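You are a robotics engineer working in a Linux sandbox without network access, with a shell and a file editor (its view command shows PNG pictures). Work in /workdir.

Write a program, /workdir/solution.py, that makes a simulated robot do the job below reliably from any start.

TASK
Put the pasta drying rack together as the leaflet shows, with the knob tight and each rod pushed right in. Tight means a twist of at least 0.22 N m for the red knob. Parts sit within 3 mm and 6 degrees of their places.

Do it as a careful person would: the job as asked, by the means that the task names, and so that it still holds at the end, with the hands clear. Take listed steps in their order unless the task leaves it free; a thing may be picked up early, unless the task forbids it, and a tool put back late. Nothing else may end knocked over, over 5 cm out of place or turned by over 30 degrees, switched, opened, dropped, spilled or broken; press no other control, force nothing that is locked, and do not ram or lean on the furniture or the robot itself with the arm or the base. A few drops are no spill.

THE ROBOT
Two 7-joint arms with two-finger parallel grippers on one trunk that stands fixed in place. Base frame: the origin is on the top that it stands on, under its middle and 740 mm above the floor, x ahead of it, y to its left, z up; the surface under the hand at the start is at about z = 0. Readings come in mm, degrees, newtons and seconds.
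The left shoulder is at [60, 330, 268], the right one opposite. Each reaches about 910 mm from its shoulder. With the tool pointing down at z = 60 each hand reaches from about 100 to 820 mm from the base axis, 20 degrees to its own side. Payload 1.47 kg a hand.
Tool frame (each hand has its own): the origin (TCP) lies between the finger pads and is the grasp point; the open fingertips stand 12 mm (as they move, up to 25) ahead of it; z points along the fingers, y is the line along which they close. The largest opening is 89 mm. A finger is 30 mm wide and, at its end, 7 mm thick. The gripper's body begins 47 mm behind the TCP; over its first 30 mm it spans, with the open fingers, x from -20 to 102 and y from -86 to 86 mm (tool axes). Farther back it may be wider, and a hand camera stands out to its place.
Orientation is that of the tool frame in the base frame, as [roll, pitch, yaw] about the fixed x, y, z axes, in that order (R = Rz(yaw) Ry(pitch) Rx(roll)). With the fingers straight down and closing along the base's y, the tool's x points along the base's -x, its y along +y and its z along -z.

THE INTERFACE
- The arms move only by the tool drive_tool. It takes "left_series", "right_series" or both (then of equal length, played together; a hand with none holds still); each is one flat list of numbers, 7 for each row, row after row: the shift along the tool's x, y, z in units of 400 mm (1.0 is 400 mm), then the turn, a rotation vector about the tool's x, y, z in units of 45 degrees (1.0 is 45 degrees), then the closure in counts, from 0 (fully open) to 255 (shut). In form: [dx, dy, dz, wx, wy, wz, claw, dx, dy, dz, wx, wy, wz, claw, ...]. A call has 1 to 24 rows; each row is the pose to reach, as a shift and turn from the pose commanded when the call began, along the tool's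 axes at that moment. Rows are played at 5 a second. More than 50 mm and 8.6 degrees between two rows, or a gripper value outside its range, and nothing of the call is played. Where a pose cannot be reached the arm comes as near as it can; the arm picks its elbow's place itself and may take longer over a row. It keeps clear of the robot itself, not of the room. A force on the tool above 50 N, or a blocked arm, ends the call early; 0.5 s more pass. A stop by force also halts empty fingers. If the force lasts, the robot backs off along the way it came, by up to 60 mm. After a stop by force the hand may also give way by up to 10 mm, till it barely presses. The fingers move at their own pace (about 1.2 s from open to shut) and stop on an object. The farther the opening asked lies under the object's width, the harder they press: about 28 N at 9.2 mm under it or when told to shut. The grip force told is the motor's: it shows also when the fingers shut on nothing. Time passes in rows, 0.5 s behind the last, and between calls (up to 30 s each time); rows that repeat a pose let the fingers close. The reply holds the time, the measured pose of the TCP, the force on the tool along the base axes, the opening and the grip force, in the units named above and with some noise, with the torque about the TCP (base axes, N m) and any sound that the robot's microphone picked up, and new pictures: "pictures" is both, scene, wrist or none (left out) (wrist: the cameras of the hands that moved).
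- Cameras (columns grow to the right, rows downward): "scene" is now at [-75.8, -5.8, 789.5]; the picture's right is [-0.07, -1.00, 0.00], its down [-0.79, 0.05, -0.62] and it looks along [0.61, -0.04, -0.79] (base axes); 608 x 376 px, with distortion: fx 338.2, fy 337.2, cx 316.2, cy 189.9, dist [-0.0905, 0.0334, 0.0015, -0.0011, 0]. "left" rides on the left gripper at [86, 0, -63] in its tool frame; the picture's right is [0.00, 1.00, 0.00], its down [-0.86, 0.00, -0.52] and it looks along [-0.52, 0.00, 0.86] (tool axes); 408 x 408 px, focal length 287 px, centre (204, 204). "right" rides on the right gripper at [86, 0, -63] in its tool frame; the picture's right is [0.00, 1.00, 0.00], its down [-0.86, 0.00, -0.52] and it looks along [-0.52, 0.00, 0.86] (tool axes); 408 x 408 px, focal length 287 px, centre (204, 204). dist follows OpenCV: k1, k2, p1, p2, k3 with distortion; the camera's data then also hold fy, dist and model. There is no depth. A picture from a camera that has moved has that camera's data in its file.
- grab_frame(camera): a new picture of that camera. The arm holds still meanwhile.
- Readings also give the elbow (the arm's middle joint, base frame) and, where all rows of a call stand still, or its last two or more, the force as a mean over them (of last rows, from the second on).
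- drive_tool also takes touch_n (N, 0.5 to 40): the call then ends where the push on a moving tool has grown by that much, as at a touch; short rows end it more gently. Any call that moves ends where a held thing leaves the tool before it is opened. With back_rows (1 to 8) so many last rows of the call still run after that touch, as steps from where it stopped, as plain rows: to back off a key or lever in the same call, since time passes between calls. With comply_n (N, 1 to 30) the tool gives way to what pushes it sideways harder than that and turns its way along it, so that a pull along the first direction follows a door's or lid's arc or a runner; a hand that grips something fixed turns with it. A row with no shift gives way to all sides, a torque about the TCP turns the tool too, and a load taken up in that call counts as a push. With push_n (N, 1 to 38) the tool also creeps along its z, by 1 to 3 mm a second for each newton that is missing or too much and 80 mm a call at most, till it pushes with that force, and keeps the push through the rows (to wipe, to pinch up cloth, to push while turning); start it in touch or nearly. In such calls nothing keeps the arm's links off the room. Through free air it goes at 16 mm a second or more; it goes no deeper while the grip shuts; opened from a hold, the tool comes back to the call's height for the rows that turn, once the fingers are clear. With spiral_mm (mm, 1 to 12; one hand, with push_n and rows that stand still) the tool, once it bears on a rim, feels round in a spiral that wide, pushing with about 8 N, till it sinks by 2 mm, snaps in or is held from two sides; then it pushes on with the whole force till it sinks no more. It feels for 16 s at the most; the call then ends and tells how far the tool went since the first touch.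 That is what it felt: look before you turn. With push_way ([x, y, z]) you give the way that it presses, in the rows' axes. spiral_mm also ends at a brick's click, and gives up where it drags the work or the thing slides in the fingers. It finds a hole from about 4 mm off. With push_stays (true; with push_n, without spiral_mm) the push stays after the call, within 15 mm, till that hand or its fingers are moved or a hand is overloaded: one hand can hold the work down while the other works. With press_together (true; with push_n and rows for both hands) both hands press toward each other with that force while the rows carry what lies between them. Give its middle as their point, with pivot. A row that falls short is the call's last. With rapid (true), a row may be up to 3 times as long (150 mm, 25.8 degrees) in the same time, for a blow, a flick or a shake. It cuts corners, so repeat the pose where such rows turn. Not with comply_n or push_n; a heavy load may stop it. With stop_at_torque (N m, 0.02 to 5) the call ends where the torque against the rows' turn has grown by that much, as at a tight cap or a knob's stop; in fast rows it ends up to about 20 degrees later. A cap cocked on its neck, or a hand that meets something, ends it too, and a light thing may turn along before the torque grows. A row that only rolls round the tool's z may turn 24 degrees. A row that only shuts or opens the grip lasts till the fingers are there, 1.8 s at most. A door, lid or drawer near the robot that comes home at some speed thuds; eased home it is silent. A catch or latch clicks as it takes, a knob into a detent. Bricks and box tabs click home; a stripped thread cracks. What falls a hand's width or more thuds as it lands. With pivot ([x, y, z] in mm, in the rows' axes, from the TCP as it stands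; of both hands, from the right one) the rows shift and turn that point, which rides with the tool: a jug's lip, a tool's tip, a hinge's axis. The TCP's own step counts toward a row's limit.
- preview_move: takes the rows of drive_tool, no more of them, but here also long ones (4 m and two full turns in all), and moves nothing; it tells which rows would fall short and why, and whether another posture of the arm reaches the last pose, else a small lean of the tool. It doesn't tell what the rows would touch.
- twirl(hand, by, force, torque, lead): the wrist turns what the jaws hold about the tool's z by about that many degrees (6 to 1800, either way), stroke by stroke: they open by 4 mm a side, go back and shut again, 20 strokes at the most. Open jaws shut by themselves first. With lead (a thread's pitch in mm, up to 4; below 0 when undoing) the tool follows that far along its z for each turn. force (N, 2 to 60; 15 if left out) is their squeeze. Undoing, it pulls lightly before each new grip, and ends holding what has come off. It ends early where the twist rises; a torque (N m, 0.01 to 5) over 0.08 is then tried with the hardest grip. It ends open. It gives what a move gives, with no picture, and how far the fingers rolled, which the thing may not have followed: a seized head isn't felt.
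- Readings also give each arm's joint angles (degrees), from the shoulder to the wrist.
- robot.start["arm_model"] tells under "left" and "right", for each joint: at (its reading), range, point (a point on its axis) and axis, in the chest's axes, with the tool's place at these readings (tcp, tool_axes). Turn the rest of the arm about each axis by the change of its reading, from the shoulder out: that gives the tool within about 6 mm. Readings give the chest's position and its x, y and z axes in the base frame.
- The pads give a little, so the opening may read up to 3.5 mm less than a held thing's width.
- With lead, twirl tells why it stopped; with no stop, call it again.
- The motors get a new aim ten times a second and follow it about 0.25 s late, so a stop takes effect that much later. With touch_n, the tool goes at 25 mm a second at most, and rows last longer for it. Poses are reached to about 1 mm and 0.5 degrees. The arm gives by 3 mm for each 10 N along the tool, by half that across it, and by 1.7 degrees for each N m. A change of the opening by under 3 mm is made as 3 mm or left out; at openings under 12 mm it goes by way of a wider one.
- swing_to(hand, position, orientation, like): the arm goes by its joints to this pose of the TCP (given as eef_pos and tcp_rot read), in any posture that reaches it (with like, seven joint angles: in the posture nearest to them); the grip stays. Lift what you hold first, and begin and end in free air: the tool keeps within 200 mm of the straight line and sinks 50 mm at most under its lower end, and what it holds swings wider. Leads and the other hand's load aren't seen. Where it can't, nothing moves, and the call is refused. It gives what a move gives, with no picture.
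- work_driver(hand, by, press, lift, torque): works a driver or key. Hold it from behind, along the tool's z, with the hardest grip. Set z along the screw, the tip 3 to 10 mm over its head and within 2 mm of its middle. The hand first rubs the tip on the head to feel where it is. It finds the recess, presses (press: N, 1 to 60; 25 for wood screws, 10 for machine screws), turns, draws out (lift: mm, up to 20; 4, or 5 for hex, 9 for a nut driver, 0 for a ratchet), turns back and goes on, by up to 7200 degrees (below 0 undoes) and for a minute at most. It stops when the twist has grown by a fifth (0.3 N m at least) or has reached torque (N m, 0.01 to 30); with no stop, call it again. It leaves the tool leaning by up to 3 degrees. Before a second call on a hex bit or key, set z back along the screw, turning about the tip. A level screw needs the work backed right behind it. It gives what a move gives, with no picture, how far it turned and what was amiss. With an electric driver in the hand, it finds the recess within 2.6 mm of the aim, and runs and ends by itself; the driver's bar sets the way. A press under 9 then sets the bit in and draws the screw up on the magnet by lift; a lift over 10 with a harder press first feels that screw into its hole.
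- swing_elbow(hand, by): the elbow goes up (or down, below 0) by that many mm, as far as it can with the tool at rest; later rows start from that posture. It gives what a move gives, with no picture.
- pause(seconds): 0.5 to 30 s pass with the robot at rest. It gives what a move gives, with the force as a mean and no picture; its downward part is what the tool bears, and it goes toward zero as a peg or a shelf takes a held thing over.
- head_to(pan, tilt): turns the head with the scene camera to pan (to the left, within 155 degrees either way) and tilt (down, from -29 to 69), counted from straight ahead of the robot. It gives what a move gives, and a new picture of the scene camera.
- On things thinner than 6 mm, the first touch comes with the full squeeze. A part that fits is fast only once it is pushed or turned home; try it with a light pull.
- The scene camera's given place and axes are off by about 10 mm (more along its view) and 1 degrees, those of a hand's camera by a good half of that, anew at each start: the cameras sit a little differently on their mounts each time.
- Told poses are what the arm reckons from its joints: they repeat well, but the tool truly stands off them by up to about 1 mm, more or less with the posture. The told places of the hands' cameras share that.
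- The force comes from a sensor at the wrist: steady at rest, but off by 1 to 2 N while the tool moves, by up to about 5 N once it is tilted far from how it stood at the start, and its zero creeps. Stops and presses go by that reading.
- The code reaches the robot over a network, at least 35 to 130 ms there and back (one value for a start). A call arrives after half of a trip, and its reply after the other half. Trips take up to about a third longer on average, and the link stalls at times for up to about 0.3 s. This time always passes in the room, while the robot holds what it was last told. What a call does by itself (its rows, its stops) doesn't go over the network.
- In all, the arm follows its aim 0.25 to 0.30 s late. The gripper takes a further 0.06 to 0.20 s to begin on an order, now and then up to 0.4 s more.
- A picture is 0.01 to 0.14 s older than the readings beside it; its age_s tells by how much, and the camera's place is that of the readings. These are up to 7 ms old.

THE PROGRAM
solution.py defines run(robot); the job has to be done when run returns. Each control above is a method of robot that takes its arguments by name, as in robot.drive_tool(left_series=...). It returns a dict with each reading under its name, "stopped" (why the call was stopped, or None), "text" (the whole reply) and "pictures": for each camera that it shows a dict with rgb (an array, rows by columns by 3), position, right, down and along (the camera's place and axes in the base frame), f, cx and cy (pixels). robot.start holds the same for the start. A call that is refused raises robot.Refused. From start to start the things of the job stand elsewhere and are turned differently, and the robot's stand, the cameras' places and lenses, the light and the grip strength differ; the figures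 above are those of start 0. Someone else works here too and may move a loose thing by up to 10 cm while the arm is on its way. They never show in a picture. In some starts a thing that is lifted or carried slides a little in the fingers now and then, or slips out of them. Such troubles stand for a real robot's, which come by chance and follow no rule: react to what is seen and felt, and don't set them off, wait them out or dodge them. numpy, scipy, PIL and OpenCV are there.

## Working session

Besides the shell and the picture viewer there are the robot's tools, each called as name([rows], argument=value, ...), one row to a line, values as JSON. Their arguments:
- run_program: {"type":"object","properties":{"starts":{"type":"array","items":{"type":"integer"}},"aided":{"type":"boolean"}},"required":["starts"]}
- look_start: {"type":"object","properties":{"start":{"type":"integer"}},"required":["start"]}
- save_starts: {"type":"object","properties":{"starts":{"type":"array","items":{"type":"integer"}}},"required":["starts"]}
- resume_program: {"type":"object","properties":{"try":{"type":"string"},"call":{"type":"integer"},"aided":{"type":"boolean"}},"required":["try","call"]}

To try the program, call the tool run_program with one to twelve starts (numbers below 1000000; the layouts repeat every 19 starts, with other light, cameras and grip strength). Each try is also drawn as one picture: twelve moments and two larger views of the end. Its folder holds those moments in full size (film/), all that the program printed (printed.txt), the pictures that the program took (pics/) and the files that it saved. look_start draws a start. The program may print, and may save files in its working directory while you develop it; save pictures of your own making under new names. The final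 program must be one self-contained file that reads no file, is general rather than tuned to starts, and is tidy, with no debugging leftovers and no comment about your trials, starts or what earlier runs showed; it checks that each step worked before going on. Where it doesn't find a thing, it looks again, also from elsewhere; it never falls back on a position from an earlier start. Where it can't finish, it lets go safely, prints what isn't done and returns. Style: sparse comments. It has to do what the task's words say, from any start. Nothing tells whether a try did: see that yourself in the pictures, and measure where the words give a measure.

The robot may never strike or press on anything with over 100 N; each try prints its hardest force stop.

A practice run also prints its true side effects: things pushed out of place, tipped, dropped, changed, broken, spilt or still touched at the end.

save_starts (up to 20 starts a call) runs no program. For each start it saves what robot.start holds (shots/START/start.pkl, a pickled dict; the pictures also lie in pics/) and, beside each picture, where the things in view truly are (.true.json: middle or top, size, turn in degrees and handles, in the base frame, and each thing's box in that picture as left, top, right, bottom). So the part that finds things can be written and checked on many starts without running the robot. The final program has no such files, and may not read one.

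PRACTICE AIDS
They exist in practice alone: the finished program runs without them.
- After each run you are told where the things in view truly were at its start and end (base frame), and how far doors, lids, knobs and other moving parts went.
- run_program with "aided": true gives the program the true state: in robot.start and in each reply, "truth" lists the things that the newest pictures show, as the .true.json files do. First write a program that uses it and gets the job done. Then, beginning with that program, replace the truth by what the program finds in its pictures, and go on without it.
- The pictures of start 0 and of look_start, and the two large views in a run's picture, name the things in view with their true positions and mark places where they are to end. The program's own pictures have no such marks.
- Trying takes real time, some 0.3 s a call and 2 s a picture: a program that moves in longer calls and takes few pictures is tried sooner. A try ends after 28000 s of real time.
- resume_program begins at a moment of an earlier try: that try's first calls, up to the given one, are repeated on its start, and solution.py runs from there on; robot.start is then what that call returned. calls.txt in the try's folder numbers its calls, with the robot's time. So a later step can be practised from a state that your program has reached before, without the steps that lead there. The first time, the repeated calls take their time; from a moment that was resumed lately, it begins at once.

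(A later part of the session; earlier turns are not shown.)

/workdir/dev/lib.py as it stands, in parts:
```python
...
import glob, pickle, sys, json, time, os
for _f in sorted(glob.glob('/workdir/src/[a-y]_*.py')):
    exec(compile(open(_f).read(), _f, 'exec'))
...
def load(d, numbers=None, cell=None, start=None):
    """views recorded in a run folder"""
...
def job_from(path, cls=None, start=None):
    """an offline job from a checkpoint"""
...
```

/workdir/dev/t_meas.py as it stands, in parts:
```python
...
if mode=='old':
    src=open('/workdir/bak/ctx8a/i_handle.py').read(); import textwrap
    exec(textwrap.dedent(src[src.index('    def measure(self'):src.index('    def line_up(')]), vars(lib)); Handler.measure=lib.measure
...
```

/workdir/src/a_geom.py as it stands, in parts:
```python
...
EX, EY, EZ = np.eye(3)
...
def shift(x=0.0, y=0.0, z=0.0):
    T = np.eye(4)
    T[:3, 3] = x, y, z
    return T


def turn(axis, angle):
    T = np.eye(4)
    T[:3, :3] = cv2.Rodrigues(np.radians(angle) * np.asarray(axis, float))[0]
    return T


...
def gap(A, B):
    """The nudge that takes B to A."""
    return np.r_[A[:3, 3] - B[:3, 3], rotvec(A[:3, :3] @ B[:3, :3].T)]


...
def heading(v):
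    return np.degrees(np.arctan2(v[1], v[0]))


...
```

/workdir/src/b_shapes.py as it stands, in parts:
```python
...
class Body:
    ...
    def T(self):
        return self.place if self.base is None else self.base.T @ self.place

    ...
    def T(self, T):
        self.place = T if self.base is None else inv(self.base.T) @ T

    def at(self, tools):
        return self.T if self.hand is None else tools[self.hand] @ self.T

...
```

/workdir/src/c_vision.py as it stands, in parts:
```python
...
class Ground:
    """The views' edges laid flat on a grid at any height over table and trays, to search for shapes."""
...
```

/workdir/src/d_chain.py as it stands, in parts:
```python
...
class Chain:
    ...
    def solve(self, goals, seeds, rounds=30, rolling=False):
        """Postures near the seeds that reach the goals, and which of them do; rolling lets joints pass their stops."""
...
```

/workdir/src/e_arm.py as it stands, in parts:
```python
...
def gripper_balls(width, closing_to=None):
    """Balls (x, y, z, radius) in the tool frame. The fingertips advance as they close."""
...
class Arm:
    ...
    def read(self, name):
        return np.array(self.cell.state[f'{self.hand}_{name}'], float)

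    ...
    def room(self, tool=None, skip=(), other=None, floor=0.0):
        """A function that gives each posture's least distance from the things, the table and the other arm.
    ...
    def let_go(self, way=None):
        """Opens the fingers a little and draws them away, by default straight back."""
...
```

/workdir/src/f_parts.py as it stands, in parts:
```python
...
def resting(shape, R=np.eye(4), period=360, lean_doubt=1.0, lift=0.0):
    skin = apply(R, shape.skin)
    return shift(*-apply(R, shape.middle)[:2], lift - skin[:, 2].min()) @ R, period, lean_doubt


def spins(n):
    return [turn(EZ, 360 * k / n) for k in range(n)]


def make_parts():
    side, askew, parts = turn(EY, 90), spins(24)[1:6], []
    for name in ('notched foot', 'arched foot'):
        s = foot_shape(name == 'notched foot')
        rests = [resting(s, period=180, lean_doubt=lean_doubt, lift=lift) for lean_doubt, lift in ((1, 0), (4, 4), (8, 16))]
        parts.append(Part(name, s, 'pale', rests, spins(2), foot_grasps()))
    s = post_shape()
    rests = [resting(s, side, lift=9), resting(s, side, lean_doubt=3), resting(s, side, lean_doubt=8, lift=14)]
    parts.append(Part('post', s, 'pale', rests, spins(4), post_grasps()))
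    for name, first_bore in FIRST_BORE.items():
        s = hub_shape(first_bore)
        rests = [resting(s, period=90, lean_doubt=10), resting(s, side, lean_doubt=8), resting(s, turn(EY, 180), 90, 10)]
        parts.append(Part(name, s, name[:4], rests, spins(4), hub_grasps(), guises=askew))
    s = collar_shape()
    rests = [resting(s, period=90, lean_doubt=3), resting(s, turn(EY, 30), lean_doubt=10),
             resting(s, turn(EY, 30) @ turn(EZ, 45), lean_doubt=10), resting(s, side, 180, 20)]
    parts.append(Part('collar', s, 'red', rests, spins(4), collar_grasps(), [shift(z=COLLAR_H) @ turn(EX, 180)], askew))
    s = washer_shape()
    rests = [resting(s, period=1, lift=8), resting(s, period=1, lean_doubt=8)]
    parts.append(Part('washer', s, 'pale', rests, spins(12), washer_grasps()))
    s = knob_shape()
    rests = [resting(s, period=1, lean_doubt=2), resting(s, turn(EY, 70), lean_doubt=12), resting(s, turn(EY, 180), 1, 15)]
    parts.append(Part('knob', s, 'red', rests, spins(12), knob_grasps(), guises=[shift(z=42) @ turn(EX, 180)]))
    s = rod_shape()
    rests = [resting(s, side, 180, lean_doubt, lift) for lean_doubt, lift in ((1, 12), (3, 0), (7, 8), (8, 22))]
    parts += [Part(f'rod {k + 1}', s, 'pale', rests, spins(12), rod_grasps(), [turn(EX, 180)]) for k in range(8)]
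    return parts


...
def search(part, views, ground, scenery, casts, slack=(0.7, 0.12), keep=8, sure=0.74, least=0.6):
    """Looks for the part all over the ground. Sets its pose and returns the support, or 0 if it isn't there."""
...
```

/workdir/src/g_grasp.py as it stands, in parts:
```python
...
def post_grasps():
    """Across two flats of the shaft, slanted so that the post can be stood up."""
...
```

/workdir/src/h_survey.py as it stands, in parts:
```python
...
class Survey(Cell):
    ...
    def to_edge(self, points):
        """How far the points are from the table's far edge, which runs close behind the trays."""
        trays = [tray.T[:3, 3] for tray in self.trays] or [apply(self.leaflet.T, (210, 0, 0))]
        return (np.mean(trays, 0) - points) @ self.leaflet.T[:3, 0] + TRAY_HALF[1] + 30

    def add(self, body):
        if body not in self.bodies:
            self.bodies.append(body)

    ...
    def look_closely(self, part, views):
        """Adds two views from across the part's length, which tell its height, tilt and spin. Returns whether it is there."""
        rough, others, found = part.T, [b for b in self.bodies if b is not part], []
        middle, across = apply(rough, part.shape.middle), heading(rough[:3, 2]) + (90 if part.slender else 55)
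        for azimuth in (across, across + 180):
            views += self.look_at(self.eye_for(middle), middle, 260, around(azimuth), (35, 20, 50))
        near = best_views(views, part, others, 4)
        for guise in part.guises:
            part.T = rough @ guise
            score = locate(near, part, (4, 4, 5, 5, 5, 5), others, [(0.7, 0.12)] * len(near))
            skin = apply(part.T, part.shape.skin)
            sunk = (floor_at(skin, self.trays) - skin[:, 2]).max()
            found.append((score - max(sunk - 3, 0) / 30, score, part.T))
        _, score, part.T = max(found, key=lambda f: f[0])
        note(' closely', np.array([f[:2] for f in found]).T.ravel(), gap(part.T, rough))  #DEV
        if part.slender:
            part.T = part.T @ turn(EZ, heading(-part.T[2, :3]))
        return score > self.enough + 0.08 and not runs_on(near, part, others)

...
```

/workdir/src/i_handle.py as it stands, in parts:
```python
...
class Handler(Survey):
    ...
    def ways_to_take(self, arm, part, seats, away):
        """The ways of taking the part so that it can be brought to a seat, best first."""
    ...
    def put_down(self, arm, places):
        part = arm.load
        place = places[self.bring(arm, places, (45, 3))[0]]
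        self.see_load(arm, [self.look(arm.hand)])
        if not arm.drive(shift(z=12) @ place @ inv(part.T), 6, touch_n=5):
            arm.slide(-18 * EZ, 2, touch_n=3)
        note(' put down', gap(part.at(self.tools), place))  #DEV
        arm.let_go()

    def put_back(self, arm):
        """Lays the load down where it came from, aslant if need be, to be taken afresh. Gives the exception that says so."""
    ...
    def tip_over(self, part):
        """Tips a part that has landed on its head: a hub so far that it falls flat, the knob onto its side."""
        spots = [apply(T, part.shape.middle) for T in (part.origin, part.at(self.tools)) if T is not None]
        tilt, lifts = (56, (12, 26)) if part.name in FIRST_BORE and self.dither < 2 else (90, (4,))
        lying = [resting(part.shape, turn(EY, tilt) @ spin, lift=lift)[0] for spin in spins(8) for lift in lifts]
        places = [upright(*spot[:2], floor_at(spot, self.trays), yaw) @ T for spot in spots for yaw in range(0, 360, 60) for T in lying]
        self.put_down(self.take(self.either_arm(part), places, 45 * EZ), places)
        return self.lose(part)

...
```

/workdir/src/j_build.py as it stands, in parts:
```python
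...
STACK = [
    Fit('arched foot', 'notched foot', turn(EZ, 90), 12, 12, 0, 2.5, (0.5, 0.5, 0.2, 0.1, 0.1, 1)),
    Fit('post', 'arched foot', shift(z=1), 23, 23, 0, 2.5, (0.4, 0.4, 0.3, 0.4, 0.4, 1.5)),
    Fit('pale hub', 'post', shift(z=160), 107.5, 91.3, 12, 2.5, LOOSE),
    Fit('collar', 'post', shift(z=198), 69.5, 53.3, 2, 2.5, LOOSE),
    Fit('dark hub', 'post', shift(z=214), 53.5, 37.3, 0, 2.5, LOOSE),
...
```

View /tmp/s.png

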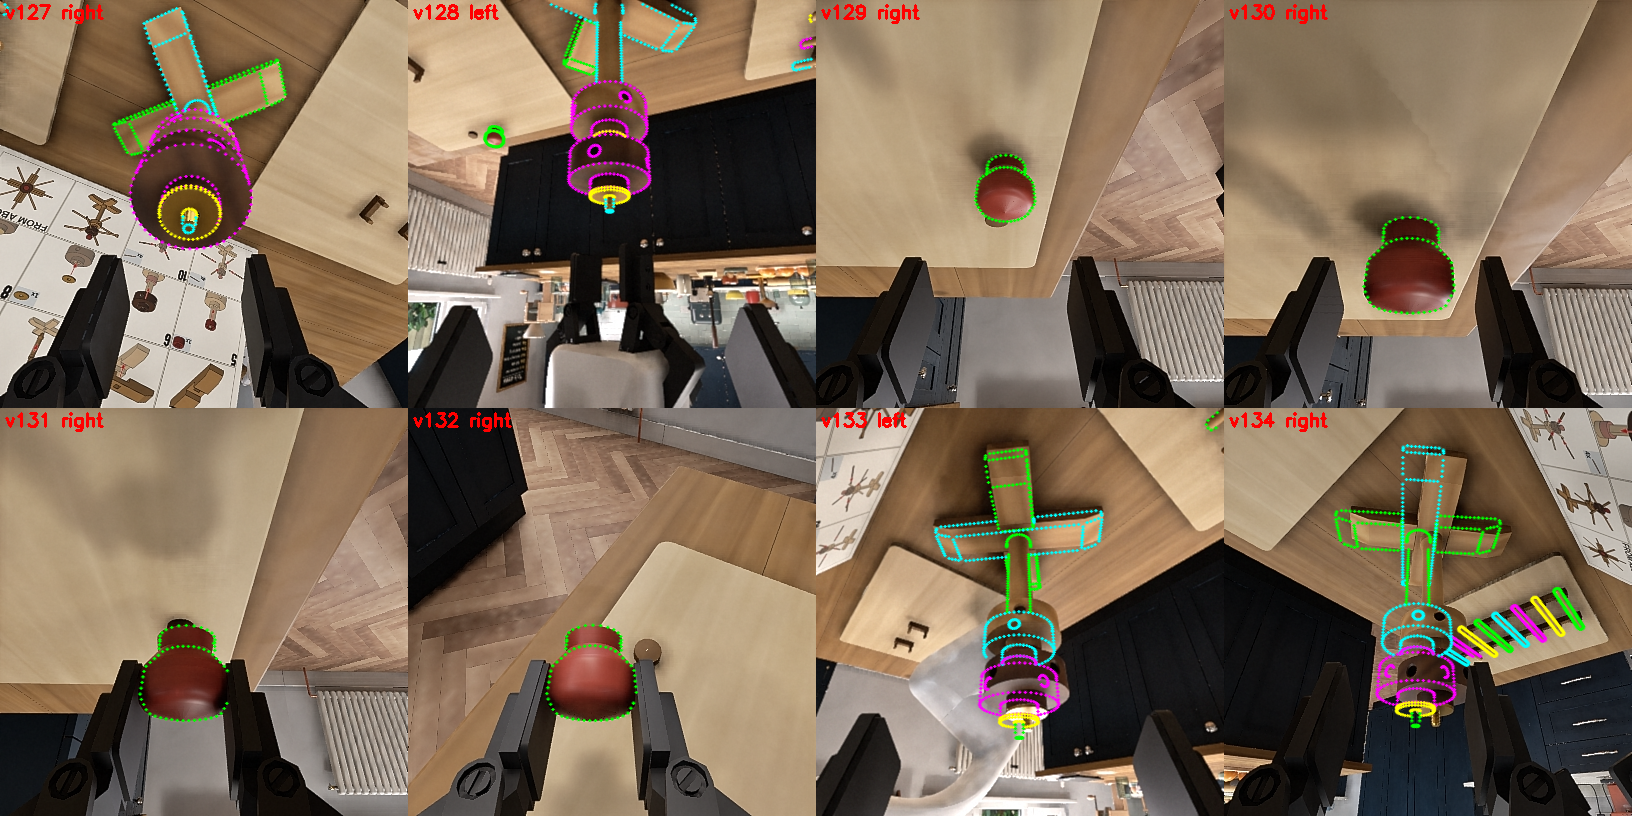

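```bash
cd /workdir; python3 - <<'E'
def sub(p, *pairs):
    s=open('/workdir/src/'+p).read()
    for a,b in pairs:
        assert s.count(a)==1, (p,a,s.count(a))
        s=s.replace(a,b)
    open('/workdir/src/'+p,'w').write(s)
sub('f_parts.py',
    ("    rests = [resting(s, side, lift=9), resting(s, side, lean_doubt=3), resting(s, side, lean_doubt=8, lift=14)]\n",
     "    rests = [resting(s, side @ turn(EZ, spin), 360, lean_doubt, lift)\n             for spin, lean_doubt, lift in ((0, 1, 9), (0, 3, 0), (0, 8, 14), (45, 8, 4))]\n"),
    ("spins(4), post_grasps()))","spins(4), post_grasps(), guises=askew))"))
sub('h_survey.py', ("        if part.slender:\n            part.T = part.T @ turn(EZ, heading","        if part in self.rods:\n            part.T = part.T @ turn(EZ, heading"))
sub('i_handle.py',
    ("""gap(part.at(self.tools), place))  #DEV
        arm.let_go()
""","""gap(part.at(self.tools), place))  #DEV
        backed = arm.chain.solve(arm.T @ shift(z=-50), arm.q)[0]
        arm.let_go(None if arm.room(gripper_balls(arm.width + 14))(backed)[0] > 0 else 50 * EZ)
"""),
    ("""        tilt, lifts = (56,""","""        spots = [spot - max(160 - self.to_edge(spot), 0) * self.leaflet.T[:3, 0] for spot in spots]
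        tilt, lifts = (56,"""))
E
cd dev; cat > t_post.py <<'E'
from lib import *
import re
for run, first, count in (('063_start33', 0, 3), ('063_start23', 0, 1), ('063_start19', 0, 1), ('060_start27', 0, 1)):
    txt = open(f'/workdir/runs/{run}/notes.txt').read()
    for m in list(re.finditer(r'v(\d+)\] find post at \[(.*?)\] 0\.[5-9]', txt))[first:first + count]:
        cp = sorted(glob.glob(f'/workdir/runs/{run}/cp_m1*.pkl'))[1 if run[-2:] == '33' else 0]
        j = job_from(cp); p = j.parts['post']; n = int(m[1]); spot = np.array(m[2].split(), float)
        if p in j.bodies: j.bodies.remove(p)
        j.look_at = lambda *a: []; lib_n = [n - 4, n - 3] if 'tray [' in txt[m.start() - 260:m.start()] else [n - 2, n - 1]
        vs = load(f'/workdir/runs/{run}', lib_n + [n, n + 1])[1]
        sc = search(p, vs[:2], Ground(vs[:2], [spot - 260, spot + 260], 2, [], j.trays), j.bodies, j.casts)
        ok = j.look_closely(p, vs); j.add(p)
        print(run, n, round(sc, 2), ok, p.T[:3, 3], 'spin', round(heading(-p.T[2, :3]) % 90))
        step = STACK[1]; seats = [j.parts[step.base].T @ step.seat @ t for t in p.twins]
        w = j.ways_to_take(j.arms['right'], p, seats, 63 * EZ); print('    ways', len(w), w and round(w[0].cost, 1), flush=True)
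E
OMP_NUM_THREADS=1 timeout 280 python3 t_post.py > /tmp/f1.txt 2>&1 & OMP_NUM_THREADS=1 timeout 400 python3 t_flip.py 4 > /tmp/f2.txt 2>&1; wait; cut -c1-170 /tmp/f1.txt /tmp/f2.txt
```

```text
 closely [0.8  0.8  0.8  0.63 0.63 0.8  0.8  0.8  0.8  0.63 0.63 0.8 ] [ 0.06 -0.06 -0.27  0.15  0.49 -0.08]
063_start33 43 0.81 True [ 448.06 -493.28   44.48] spin 38
    ways 0 []
 closely [0.81 0.81 0.81 0.58 0.81 0.81 0.81 0.81 0.81 0.58 0.81 0.81] [ 0.54  0.17 -0.19  4.37 89.66 -8.36]
063_start33 51 0.84 True [ 447.97 -493.65   44.38] spin 39
    ways 0 []
 closely [0.8  0.8  0.75 0.57 0.79 0.8  0.8  0.8  0.75 0.57 0.79 0.8 ] [-0.07 -0.05 -0.02 -0.05 -0.25  0.06]
063_start33 58 0.85 True [ 448.06 -493.69   44.84] spin 39
    ways 0 []
 closely [0.87 0.87 0.87 0.67 0.87 0.87 0.87 0.87 0.87 0.67 0.87 0.87] [-0.09 -0.16  0.37 -0.09  2.18  0.04]
063_start23 45 0.85 True [ 462.19 -495.75   34.2 ] spin 85
    ways 57 1.6
 closely [0.85 0.85 0.84 0.72 0.79 0.85 0.85 0.85 0.84 0.72 0.79 0.85] [-0.09  0.11  0.04 -0.    2.64 -0.02]
063_start19 41 0.83 True [ 462.97 -396.17   34.87] spin 85
    ways 58 2.1
 closely [0.82 0.81 0.74 0.6  0.81 0.81 0.82 0.82 0.76 0.67 0.82 0.82] [ 0.13  0.64  0.09  0.03 -0.06  0.02]
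060_start27 41 0.83 True [ 464.92 -492.28   56.67] spin 1
    ways 11 8.8
   take pale hub: right cost 5.9 w72 tilt 45 seen 0.80 [0. 0. 0. 0. 0. 0.] cpu 21
    put down [-0.04 -0.03  1.18  0.    0.   -0.  ] cpu 43
   MISHAP fitting the pale hub Failed('the pale hub is not where it should be') fit_part < build
   take pale hub: right cost 4.7 w34 tilt 56 seen 0.80 [0. 0. 0. 0. 0. 0.] cpu 48
   take dark hub: right cost 6.1 w72 tilt 45 seen 0.80 [0. 0. 0. 0. 0. 0.] cpu 106
    put down [-0.01 -0.    1.19  0.    0.   -0.  ] cpu 149
   MISHAP fitting the dark hub Failed('the dark hub is not where it should be') fit_part < build
   take dark hub: right cost 5.0 w34 tilt 56 seen 0.80 [0. 0. 0. 0. 0. 0.] cpu 154
   take knob: right cost 6.2 w34 tilt 30 seen 0.80 [0. 0. 0. 0. 0. 0.] cpu 215
    put down [-0.03 -0.01  1.19  0.    0.   -0.  ] cpu 220
   MISHAP fitting the knob Failed('the knob is not where it should be') fit_part < build
   take knob: right cost 12.5 w34 tilt 25 seen 0.80 [0. 0. 0. 0. 0. 0.] cpu 224
4 enough rss 309
```

```bash
cd /workdir; cp -r src bak/ctx16b; cat src/g_grasp.py
```

```text
# ---------------------------------------------------------------- grasps

# A part's grasps come in kinds, by opening and width; later kinds serve where the earlier ones don't.
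Grasp = namedtuple('Grasp', 'T width opening cost grazing', defaults=[False])


def grip(point, yaw, pitch, beyond, width, opening, cost=0.0):
    """A grasp with the fingertips beyond a point of the part. The camera's side heads along yaw and is raised by pitch."""
    T = shift(*point) @ turn(EZ, yaw) @ turn(EY, -pitch) @ turn(EX, 180) @ shift(z=beyond - finger_tip(width))
    return Grasp(T, width, opening, cost)


def pinch(point, yaw, pitch, below, width, opening, cost=0.0):
    """A grip from above that ends `below` the point. Pitched, it reaches there with the fingers' lower corners."""
    cos, sin = np.cos(np.radians(pitch)), abs(np.sin(np.radians(pitch)))
    tips = apply(turn(EZ, yaw), (np.sign(pitch) * cos * (15 - 2.5 / max(sin, 1 / 6)), 0, 15 * sin - below))
    return grip(point + tips, yaw, pitch, 0, width, opening, cost + abs(pitch) / 12)


def grazing(point, yaw, pitch, below, width, opening, cost=0.0):
    """A pinch for a thin part that has fallen: the fingers go on down till they touch what it lies on."""
    return pinch(point, yaw, pitch, below, width, opening, cost + 6)._replace(grazing=True)


def sideways(point, pitches, width, opening):
    """Grasps for a round part that has tipped over."""
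    return [grip(point, yaw, k * pitch, beyond, width, opening, 8 - beyond / 2 + pitch / 12)
            for yaw in range(0, 360, 15) for pitch in pitches for k in (1, -1) for beyond in (8, 4)]


def upturned(height, below, width, opening):
    """Grasps for a round part that stands on its head, slanted so that it can be tipped over."""
    grasps = [pinch((0, 0, -height), yaw, pitch, below, width, opening) for yaw in range(0, 360, 45) for pitch in (45, -45, 30, -30)]
    return [g._replace(T=turn(EX, 180) @ g.T) for g in grasps]


def foot_grasps():
    """Beside the notch, with the camera over the hole."""
    return [pinch((44 * k, 0, 12), 90 + 90 * k, pitch, 8, 44, 62) for k in (1, -1) for pitch in (0, 15, -15, 30, -30)]


def post_grasps():
    """Across two flats of the shaft, slanted so that the post can be stood up."""
    grasps = []
    for height, beyond, opening, toll in ((32, 11, 36, 0), (32, 4, 30, 2), (60, 4, 30, 3)):
        for slant, cost in ((45, 0), (55, 0.3), (65, 1), (80, 3), (100, 5), (120, 6)):
            grasps += [grip((0, 0, POST_SHOULDER + height), yaw, k * slant, beyond, 15.2, opening, cost + toll + (k < 0))
                       for yaw in range(0, 360, 90) for k in (1, -1)]
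    return grasps


def hub_grasps():
    grasps = [pinch((0, 0, 32), yaw, pitch, 5, 34, 56, pitch != 0) for yaw in range(0, 360, 15) for pitch in (0, 25, -25, 40, -40, 48, -48)]
    grasps += [pinch((0, 0, 13), yaw, pitch, 9, 72, OPEN, 4) for yaw in range(0, 360, 30) for pitch in (0, 25, -25, 45, -45)]
    return grasps + sideways((0, 0, 13), (70, 115), 72, OPEN) + upturned(13, 9, 72, OPEN)


def collar_grasps():
    grasps = [pinch((0, 0, 8), yaw, pitch, 5, 34, 56) for yaw in range(0, 360, 15) for pitch in (0, 15, -15, 30, -30, 45)]
    return grasps + sideways((0, 0, 14), (70, 50), 34, 46)


def washer_grasps():
    grasps = [pinch((0, 0, 0), yaw, pitch, 3, 34, 52) for yaw in range(0, 360, 20) for pitch in (0, 15, -15, 30, -30, 42, -42)]
    return grasps + [grazing((0, 0, 1), yaw, pitch, -1, 34, 44) for yaw in range(0, 360, 30) for pitch in (0, 20, -20, 40)]


def knob_grasps():
    grasps = [pinch((0, 0, 20), yaw, pitch, 9, 34, 56, 2 * (pitch != 0)) for yaw in range(0, 360, 30) for pitch in (0, 25, -25, 45, -45)]
    return grasps + sideways((0, 0, 21), (70, 115), 34, 48) + upturned(20, 8, 34, 56)


def rod_grasps():
    """For a rod that lies with its x down: on the half that stays outside, short of the rail, or wherever there is room."""
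    grasps = [pinch((16 - pitch / 3, 0, 0), 0, pitch, 9, 10, 26) for pitch in (0, -20, 20)]
    grasps += [grazing((x, 0, 0), yaw, pitch, 2.5, 10, 22, abs(x - 16) / 15)
               for x in (0, 16, 35, 58) for yaw in (0, 180) for pitch in (0, 20, -20, 40, -40, 60)]
    grasps += [g._replace(T=turn(EX, roll) @ g.T, opening=18) for g in grasps[3:] for roll in (0, 25, -25, 50, -50)]
    return [g._replace(T=turn(EY, -90) @ g.T) for g in grasps]


# The other hand's holds on the rack, in the post's frame: on the pale hub's rim, or over knob, washer and boss.
SIDE_HOLDS = [grip((0, 0, POST_SHOULDER + 13), yaw, pitch, 14, 72, OPEN, cost)
              for yaw in range(0, 360, 20) for pitch, cost in ((85, 0), (70, 0.3), (-85, 0), (-70, 0.3))]
TOP_HOLDS = [grip((0, 0, 258), yaw, pitch, beyond, 34, 56, abs(pitch) / 60)
             for yaw in range(0, 360, 30) for pitch, beyond in ((0, 15), (25, 9.5), (-25, 9.5), (-45, 6))]
# Round the outer end of a rod in its bore.
FORKS = [g._replace(T=turn(EY, -90) @ g.T) for g in (pinch((56, 0, 0), yaw, pitch, 9, 11, 32) for yaw in (0, 180) for pitch in (0, 20, -20, 40))]
```

```bash
cd /workdir; cat dev/t_post.py; wc -l src/*.py
```

```text
from lib import *
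import re
for run, first, count in (('063_start33', 0, 3), ('063_start23', 0, 1), ('063_start19', 0, 1), ('060_start27', 0, 1)):
    txt = open(f'/workdir/runs/{run}/notes.txt').read()
    for m in list(re.finditer(r'v(\d+)\] find post at \[(.*?)\] 0\.[5-9]', txt))[first:first + count]:
        cp = sorted(glob.glob(f'/workdir/runs/{run}/cp_m1*.pkl'))[1 if run[-2:] == '33' else 0]
        j = job_from(cp); p = j.parts['post']; n = int(m[1]); spot = np.array(m[2].split(), float)
        if p in j.bodies: j.bodies.remove(p)
        j.look_at = lambda *a: []; lib_n = [n - 4, n - 3] if 'tray [' in txt[m.start() - 260:m.start()] else [n - 2, n - 1]
        vs = load(f'/workdir/runs/{run}', lib_n + [n, n + 1])[1]
        sc = search(p, vs[:2], Ground(vs[:2], [spot - 260, spot + 260], 2, [], j.trays), j.bodies, j.casts)
        ok = j.look_closely(p, vs); j.add(p)
        print(run, n, round(sc, 2), ok, p.T[:3, 3], 'spin', round(heading(-p.T[2, :3]) % 90))
        step = STACK[1]; seats = [j.parts[step.base].T @ step.seat @ t for t in p.twins]
        w = j.ways_to_take(j.arms['right'], p, seats, 63 * EZ); print('    ways', len(w), w and round(w[0].cost, 1), flush=True)
    86 src/a_geom.py
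   293 src/b_shapes.py
   366 src/c_vision.py
    86 src/d_chain.py
   414 src/e_arm.py
   114 src/f_parts.py
    88 src/g_grasp.py
   239 src/h_survey.py
   346 src/i_handle.py
   401 src/j_build.py
    10 src/z_run.py
  2443 total
```

```bash
cd /workdir; cat src/i_handle.py
```

```text
# ---------------------------------------------------------------- taking and placing

HOVER = 65.0
IN_HAND, SLID, SWUNG = (1.5, 0.5, 1.5, 1.0, 2.5, 1.5), (5, 0.7, 5, 1.5, 9, 2), (10, 1, 10, 2.5, 10, 2.5)
RACK_DOUBT = (2.5, 2.5, 0.8, 0.3, 0.3, 2)
Way = namedtuple('Way', 'cost grasp track lying')


def trust_first(views):
    """Slacks that let the other views stand off the first, since each arm is a little off its told pose."""
    return [(0.25, 0.08)] + [(1.0, 0.15)] * (len(views) - 1)


class Handler(Survey):
    """Takes parts, carries them and feels them into their places."""

    def either_arm(self, part):
        return [(arm, part) for arm in self.arms.values()]

    def reach_costs(self, arm, part, grasps, seats, away):
        """For each grasp, the least cost of holding the part at one of the seats and away from it."""
        tools = [seat @ g.T for g in grasps for seat in seats]
        room = arm.room(gripper_balls(grasps[0].width + 8, grasps[0].width), [part], [])
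        costs = np.full(len(grasps), np.inf)
        for cost, k, _ in arm.postures([[shift(*away) @ T, T] for T in tools], np.zeros(len(tools)), room, 1.0, 0)[::-1]:
            costs[k // len(seats)] = cost
        return costs

    def ways_to_take(self, arm, part, seats, away):
        """The ways of taking the part so that it can be brought to a seat, best first."""
        ways = []
        for kind in dict.fromkeys((g.opening, g.width) for g in part.grasps):
            picks = [(g, part.T @ flip) for g in part.grasps for flip in part.flips]
            picks = [(g, T) for g, T in picks if (g.opening, g.width) == kind and (T @ g.T)[2, 2] < -0.3]
            if not picks or (ways and self.dither < 3):
                continue
            routes = [[T @ g.T @ shift(z=-HOVER), T @ g.T, shift(z=40) @ T @ g.T] for g, T in picks]
            options = arm.postures(routes, [g.cost for g, _ in picks], arm.room(gripper_balls(*kind), [part], []), 1.0, 0.5)
            numbers = list(dict.fromkeys(k for _, k, _ in options))[:40]
            if numbers:
                later = dict(zip(numbers, self.reach_costs(arm, part, [picks[k][0] for k in numbers], seats, away)))
                ways += [Way(cost + later[k], picks[k][0], track, picks[k][1]) for cost, k, track in options if later.get(k, np.inf) < np.inf]
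        return sorted(ways, key=lambda way: way.cost)

    def take(self, choices, seats, away):
        """Picks up a part by the best of the choices (arm, part), a fallen part first. Returns the arm."""
        for arm in self.arms.values():
            if arm.load:
                return arm
        plans = [(arm, part, self.ways_to_take(arm, part, seats, away)) for arm, part in choices]
        plans = [plan for plan in plans if plan[2]]
        if not plans:
            raise Failed(f'the {choices[0][1].name} cannot be reached')
        arm, part, ways = min(plans, key=lambda p: (p[1].origin is None, p[2][0].cost + p[0].distance(p[1]) / 100))
        arm.open_to(ways[0].grasp.opening)
        way = arm.follow(ways, alone=True)
        grasp, part.T = way.grasp, way.lying
        if grasp.opening != ways[0].grasp.opening:
            arm.open_to(grasp.opening)
        score = locate([self.look(arm.hand)], part, (1.5, 1.5, 0.6, 1, 1, 2), self.bodies, tries=600)
        note(f'take {part.name}: {arm.hand} cost {way.cost:.1f} w{grasp.width} tilt {180 - lean(arm.T):.0f} seen {score:.2f}', gap(part.T, way.lying))  #DEV
        if score < self.enough:
            raise self.lose(part)
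        goal = part.T @ grasp.T
        arm.drive(goal @ shift(z=-45))
        blocked = arm.drive(goal, 5, touch_n=5) and apart(arm.T, goal)[0] > 2.5
        if blocked or not self.still_there(arm, part):
            note('touched on the way', blocked, gap(arm.T, goal))  #DEV
            arm.drive(goal @ shift(z=-HOVER))
            raise self.lose(part)
        if grasp.grazing:
            arm.slide(-5 * EZ, 1, touch_n=3)
            note(' grazed', bool(self.state['stopped']), gap(arm.T, goal), arm.force)  #DEV
            if arm.force[2] > 10:
                arm.slide(2.5 * EZ)
        arm.open_to(0)
        part.origin, part.T, part.hand, part.held_width = part.T, inv(arm.T) @ part.T, arm.hand, grasp.width
        arm.check_hold()
        arm.slide(40 * EZ, 10)
        if self.see_load(arm, [self.look(arm.hand)]) < self.enough - 0.05:
            arm.slide(-40 * EZ, 5, touch_n=4)
            arm.let_go()
            raise self.lose(part)
        if self.rack:
            self.carry_in(arm)
        return arm

    def carry_in(self, arm):
        """Carries the load to the rack's side before it is raised, which keeps it from the table's edge."""
        part, axes = arm.load, self.leaflet.T[:3, :3]
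        x, y, _ = (apply(part.at(self.tools), part.shape.middle) - self.rack[0].T[:3, 3]) @ axes
        arm.slide_clear([axes @ (-max(x, 0), np.sign(y) * (130 + part.shape.radius) - y, rise) for rise in (15, 40, 70)])
        note(' carried to', arm.T[:3, 3])  #DEV

    def still_there(self, arm, part):
        """Whether the part lies between the open fingers as planned."""
        planned = part.T
        score = locate([self.look(arm.hand)], part, (1.2, 1.2, 0.6, 1, 1, 1.5), self.bodies, tries=400)
        note(f' between the fingers {score:.2f}', gap(part.T, planned))  #DEV
        return score > self.enough - 0.05 and apart(part.T, planned)[0] < 5

    def see_load(self, arm, views):
        """Finds the held part in the fingers, where it may have slid. Returns the share of its edges found."""
        part, before, found = arm.load, arm.load.T, []
        for doubt, tries, toll in ((IN_HAND, 1000, 0), (SLID, 5000, 0.05)):
            part.T = before
            found.append((locate(views, part, doubt, self.bodies, trust_first(views), tries) - toll, part.T))
        score, part.T = max(*found, (self.enough - 0.14, before), key=lambda f: f[0])
        note(f' width {arm.width} in hand {found[0][0]:.2f} {found[1][0]:.2f}', gap(part.T, before))  #DEV
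        return score

    def check_load(self, arm, views):
        """Finds the held part in the fingers. If it has all but slipped out, or cannot be seen, it is put back."""
        part, before = arm.load, arm.load.T
        score = self.see_load(arm, views)
        if score > self.enough:
            return
        near, pads = part.T, shift(z=finger_tip(arm.width) - 9)
        found = [(max(score + 0.1, self.enough), near)]
        for angle in range(-90, 91, 30):
            for length in range(-75, 76, 30) if part.slender else [0]:
                part.T = pads @ turn(EY, angle) @ inv(pads) @ before @ shift(z=length)
                found.append((locate(views, part, SWUNG, self.bodies, trust_first(views), 1500), part.T))
        part.T = max(found, key=lambda f: f[0])[1]
        note(' wide', np.sort([f[0] for f in found[1:]])[::-1][:6], gap(part.T, before))  #DEV
        if score < self.enough - 0.12 or not np.allclose(part.T, near):
            self.withdraw(arm)
            raise self.put_back(arm)

    def withdraw(self, arm):
        """Draws a load that has slid away from the rack, lengthwise, and looks whether it has shifted the rack."""
        hang = unit(arm.T[:3, 3] - apply(arm.load.at(self.tools), arm.load.shape.middle) + 5 * EZ)
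        arm.slide_clear([130 * hang, 130 * unit(hang + EZ), 130 * EZ])
        if arm.other.claw == 255:
            arm.other.let_go()
        with suppress(Failed):
            self.find_rack()

    def bring(self, arm, seats, heights):
        """Carries the part to above the lowest seat that suits the arm. Returns that seat's number and the postures."""
        routes = [[shift(z=z) @ seat @ inv(arm.load.T) for z in heights] for seat in seats]
        room = arm.room(gripper_balls(arm.width + 8, arm.width), other=[])
        options = arm.postures(routes, [apply(seat, arm.load.shape.middle)[2] / 5 for seat in seats], room, -1.0)
        return arm.follow(options, alone=True)[1:]

    def put_down(self, arm, places):
        part = arm.load
        place = places[self.bring(arm, places, (45, 3))[0]]
        self.see_load(arm, [self.look(arm.hand)])
        if not arm.drive(shift(z=12) @ place @ inv(part.T), 6, touch_n=5):
            arm.slide(-18 * EZ, 2, touch_n=3)
        note(' put down', gap(part.at(self.tools), place))  #DEV
        backed = arm.chain.solve(arm.T @ shift(z=-50), arm.q)[0]
        arm.let_go(None if arm.room(gripper_balls(arm.width + 14))(backed)[0] > 0 else 50 * EZ)

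    def put_back(self, arm):
        """Lays the load down where it came from, aslant if need be, to be taken afresh. Gives the exception that says so."""
        part = arm.load
        lying = [part.origin @ flip @ turn(EY, tilt) for tilt in (0, 20, -20, 40, -40) for flip in part.flips]
        bottoms = [apply(T, part.shape.skin)[:, 2].min() for T in lying]
        lying = [shift(z=bottoms[0] - bottom + lift) @ T for T, bottom in zip(lying, bottoms) for lift in (0, 15, 35)]
        self.put_down(arm, [T @ twin for T in lying for twin in part.twins])
        return self.lose(part)

    def tip_over(self, part):
        """Tips a part that has landed on its head: a hub so far that it falls flat, the knob onto its side."""
        spots = [apply(T, part.shape.middle) for T in (part.origin, part.at(self.tools)) if T is not None]
        spots = [spot - max(160 - self.to_edge(spot), 0) * self.leaflet.T[:3, 0] for spot in spots]
        tilt, lifts = (56, (12, 26)) if part.name in FIRST_BORE and self.dither < 2 else (90, (4,))
        lying = [resting(part.shape, turn(EY, tilt) @ spin, lift=lift)[0] for spin in spins(8) for lift in lifts]
        places = [upright(*spot[:2], floor_at(spot, self.trays), yaw) @ T for spot in spots for yaw in range(0, 360, 60) for T in lying]
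        self.put_down(self.take(self.either_arm(part), places, 45 * EZ), places)
        return self.lose(part)

    def blurs(self, arm, poses, track, spot, axis, also=()):
        """For each pose of this arm: how unsure the offset of the other hand's load from the axis would be left.

        The pictures from that pose, from the poses in `also` and from the other hand count."""
        holder, across = arm.other, np.eye(3) - np.outer(axis, axis)
        groups = [holder.load], [b for b in self.rack if np.linalg.norm(apply(b.T, b.shape.middle) - spot) < b.shape.radius + 50]
        tools = {**self.tools, holder.hand: holder.chain.tcp(track[1])[0]}

        def sharpness(hand, T):
            sight = Sight(HAND_LENS, T @ HAND_CAMERA, hand, {**tools, hand: T}, *self.screens(hand, {**tools, hand: T}, False))
            return np.array([sum(sight.sharpness(b, self.bodies, spot) for b in group) for group in groups])

        known = sharpness(holder.hand, tools[holder.hand]) + sum(sharpness(arm.hand, T) for T in also) + 0.2 * np.eye(3)
        return [np.trace(across @ np.linalg.inv(known + sharpness(arm.hand, T)).sum(0)) for T in poses]

    def watch(self, arm, spot, track, axis=EZ, also=()):
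        """Brings this arm's camera to where it best shows the other's load at the spot. Returns the blur left."""
        slants = [(tilt, roll) for tilt in (12, 30, 50, 70) for roll in (0, 180)] + [(85, 0)]
        ways = [(distance, azimuth, *slant) for distance in (180, 250) for azimuth in range(0, 360, 20) for slant in slants]
        poses = [gaze(spot, *way) for way in ways]
        arm.open_to(OPEN)
        options = arm.postures([[T] for T in poses], np.zeros(len(ways)), arm.room(other=track), 10, 0.3)[:300]
        numbers = list({option[1] for option in options})
        blur = dict(zip(numbers, self.blurs(arm, [poses[k] for k in numbers], track, spot, axis, also)))
        k = arm.follow(sorted(options, key=lambda option: option[0] + 4 * np.log(blur[option[1]])))[1]
        note(f' watch {ways[k]} blur {np.sqrt(blur[k]):.2f}')  #DEV
        return np.sqrt(blur[k])

    def both(self, arm):
        return [self.look(arm.hand), self.look(arm.other.hand)]

    def measure(self, views, extra=None):
        """Fits the rack, and any extra bodies (body: doubt), to the views. Returns the supports.

        The fit starts once from the told cameras and once from where each view by itself shows the rack."""
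        foot, results, slacks = self.rack[0], [], trust_first(views)
        doubts = {**{part: part.play for part in self.rack}, **(extra or {})}
        rack = {part: doubt for part, doubt in doubts.items() if part.seat is not None}
        before = {b: b.T for b in doubts}  #DEV
        places, level = {part: part.place for part in rack}, {foot: upright(*foot.T[:3, 3], heading(foot.T[:3, 0]))}
        moves = [foot.T @ inv(hunt([view], foot, RACK_DOUBT, self.bodies, 1500, 1, self.rack[1:])[0]) for view in views]
        for cameras in ([view.camera for view in views], [move @ view.camera for move, view in zip(moves, views)]):
            for part, place in places.items():
                part.place = place
            shares, visible = np.array(list(fit(views, rack, self.bodies, slacks, (4, 3), level, starts=cameras).values())).T
            results.append((shares @ visible / max(visible.sum(), 1), cameras, {part: part.place for part in rack}))
        score, cameras, places = max(results, key=lambda result: result[0])
        for part, place in places.items():
            part.place = place
        found = fit(views, doubts, self.bodies, slacks, (4, 3, 2), level, starts=cameras)
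        note(f'   {"/".join(f"{r[0]:.2f}" for r in results)}/{visible.sum():.0f}:', ' '.join(f'{b.name[:4]} {found[b].share:.2f}' for b in doubts), *[gap(b.T, before[b]) for b in (self.rack[-1], *(extra or ()))][:3])  #DEV
        if score <= 0.42:
            raise Failed('the rack is not where it was')
        return found

    def line_up(self, arm, goal, earlier=()):
        """Brings the held part to the pose that `goal` gives for the rack as last seen, looking again after each move."""
        part, score = arm.load, 0
        for _ in range(5):
            views = [*self.both(arm), *earlier]
            if support(views, part, self.bodies).share < max(score - 0.15, 0.3) or not score:
                self.check_load(arm, views)
            score = self.measure(views, {part: IN_HAND})[part].share
            if apart(goal(), part.at(self.tools))[0] < 1.8:
                break
            arm.drive(goal() @ inv(part.T), 10)

    def feel_in(self, arm, mouth, point, depth, fit_within, push, dabs):
        """Dabs the held part round the pose where it begins to engage, along its z, till it sinks in by the depth."""
        goal, out, steady = mouth @ inv(arm.load.T), mouth[:3, 2], arm.other.T
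        point = apply(arm.load.T, point)
        places = np.mgrid[-3:3.1:0.2, -3:3.1:0.2].reshape(2, -1).T @ mouth[:3, :2].T
        belief = 1 / (1 + (places ** 2).sum(1) / 1.5) ** 2
        near = np.exp(-((places[:, None] - places) ** 2).sum(2) / 0.4)
        scale = fit_within / 0.6
        for _ in range(dabs):
            arm.settle(shift(*(scale * places[(near @ belief).argmax()] + 3 * out)) @ goal, out, point, fit_within / 2)
            aim = apply(arm.T, point) - apply(goal, point)
            if not arm.slide(-(3 + depth) * out, 1.4, touch_n=push):
                return True
            reached = (apply(arm.T, point) - apply(goal, point)) @ out
            note(f'  dab at {reached:.1f}', np.cross(out, np.cross(aim, out)), arm.force, gap(arm.other.T, steady)[:3])  #DEV
            if reached < -1.2 - depth / 4:
                return True
            belief *= 1 - 0.9 * np.exp(-(np.cross(places - aim / scale, out) ** 2).sum(1) ** 2 / 0.2)
            arm.slide(max(4 - reached, 4) * out)
            if apart(arm.other.T, steady)[0] > 1:
                arm.other.drive(steady)
        arm.slide(15 * out, 10)
        return False

    def team_up(self, arm, options, holds, costs, skip, sweeps=(0,)):
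        """The arm goes to its best option that leaves the other a hold on the rack while its wrist rolls by the sweeps.

        Returns the option's number and postures, and the other arm's options."""
        aide, post, plans = arm.other, self.parts['post'], []
        routes = [[post.T @ g.T @ shift(z=-HOVER), post.T @ g.T] for g in holds]
        tool = gripper_balls(holds[0].opening, holds[0].width)
        for cost, k, track in options:
            if len(plans) < 8 and sum(plan[1] == k for plan in plans) < 2:
                taken = [q + sweep * np.eye(7)[6] for q in track for sweep in sweeps]
                helps = aide.postures(routes, costs, aide.room(tool, skip, taken), 5, 0.3)
                if helps:
                    plans.append((cost + helps[0][0], k, track, helps))
        return arm.follow(sorted(plans, key=lambda plan: plan[0]), alone=True)[1:]

    def take_hold(self, arm, options, holds, earlier):
        """Grips the rack by one of the holds. The earlier view helps to find it."""
        post = self.parts['post']
        arm.open_to(holds[0].opening)
        hold = holds[arm.follow(options)[1]]
        note(' team', arm.other.T[:3, 2], 'aide', arm.T[:3, 2], f'{heading(arm.T[:3, 0]):.0f}')  #DEV
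        self.measure([self.look(arm.hand), earlier])
        stopped = arm.drive(post.T @ hold.T, 5, touch_n=4)
        if not stopped:
            arm.settle(post.T @ hold.T, -arm.T[:3, 2], within=0.5)
            arm.open_to(0)
        note(' hold', stopped, arm.width, arm.force)  #DEV
        if stopped or abs(arm.width - hold.width) > 4:
            arm.let_go()
            raise Failed('the rack could not be held')

    # -------- after a mishap

    def view_rack(self):
        free = [arm for arm in self.arms.values() if not arm.load]
        spot, views = apply(self.rack[0].T, (0, 0, 150 if len(self.rack) > 2 else 20)), []
        for arm, aside in zip(free * 2, (50, 50 if len(free) > 1 else 125)):
            views += self.look_at(arm, spot, 320, around(self.ahead - arm.chain.side * aside), (55, 40, 70))
        return views

    def find_rack(self):
        """Looks at the rack from two sides, and searches for it if it has moved. Returns the views."""
        foot, old, views = self.rack[0], self.rack[0].T, self.view_rack()
        try:
            self.measure(views)
        except Failed:
            foot.T = old
            self.find_again(foot)
            foot.T = min((foot.T @ spin for spin in spins(4)), key=lambda T: apart(T, old)[1])
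            views = self.view_rack()
            self.measure(views)
        return views

    def find_part(self, part, views):
        """Looks for a lost part in or over the seat that it was meant for, and on the table."""
        last, best = part.T, (0.45, None)
        if part.aim and np.linalg.norm((last - part.aim[0].T @ part.aim[1])[:3, 3]) < part.aim[2] + 70:
            base, seat, run = part.aim
            for z in np.arange(0, run + 4, 8):
                part.T = base.T @ seat @ shift(z=z)
                score = locate(views, part, (2, 2, 3, 3, 3, 3 if part in self.rods else 25), self.bodies, [(1, 0.15)] * len(views), 2000)
                best = max(best, (score, part.T), key=lambda b: b[0])
            note(f'{part.name} on the rack {best[0]:.2f}', *([] if best[1] is None else [gap(best[1], base.T @ seat)]))  #DEV
        if best[0] < 0.68:
            try:
                part.T = last
                return self.find_again(part)
            except Failed:
                if best[1] is None:
                    raise
        part.T = best[1]
        self.add(part)

    def recover(self):
        for arm in self.arms.values():
            if not arm.load and arm.claw == 255:
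                arm.let_go()
        views = self.find_rack() if self.rack else []
        for part in self.parts.values():
            if part not in self.bodies:
                self.find_part(part, views)
```

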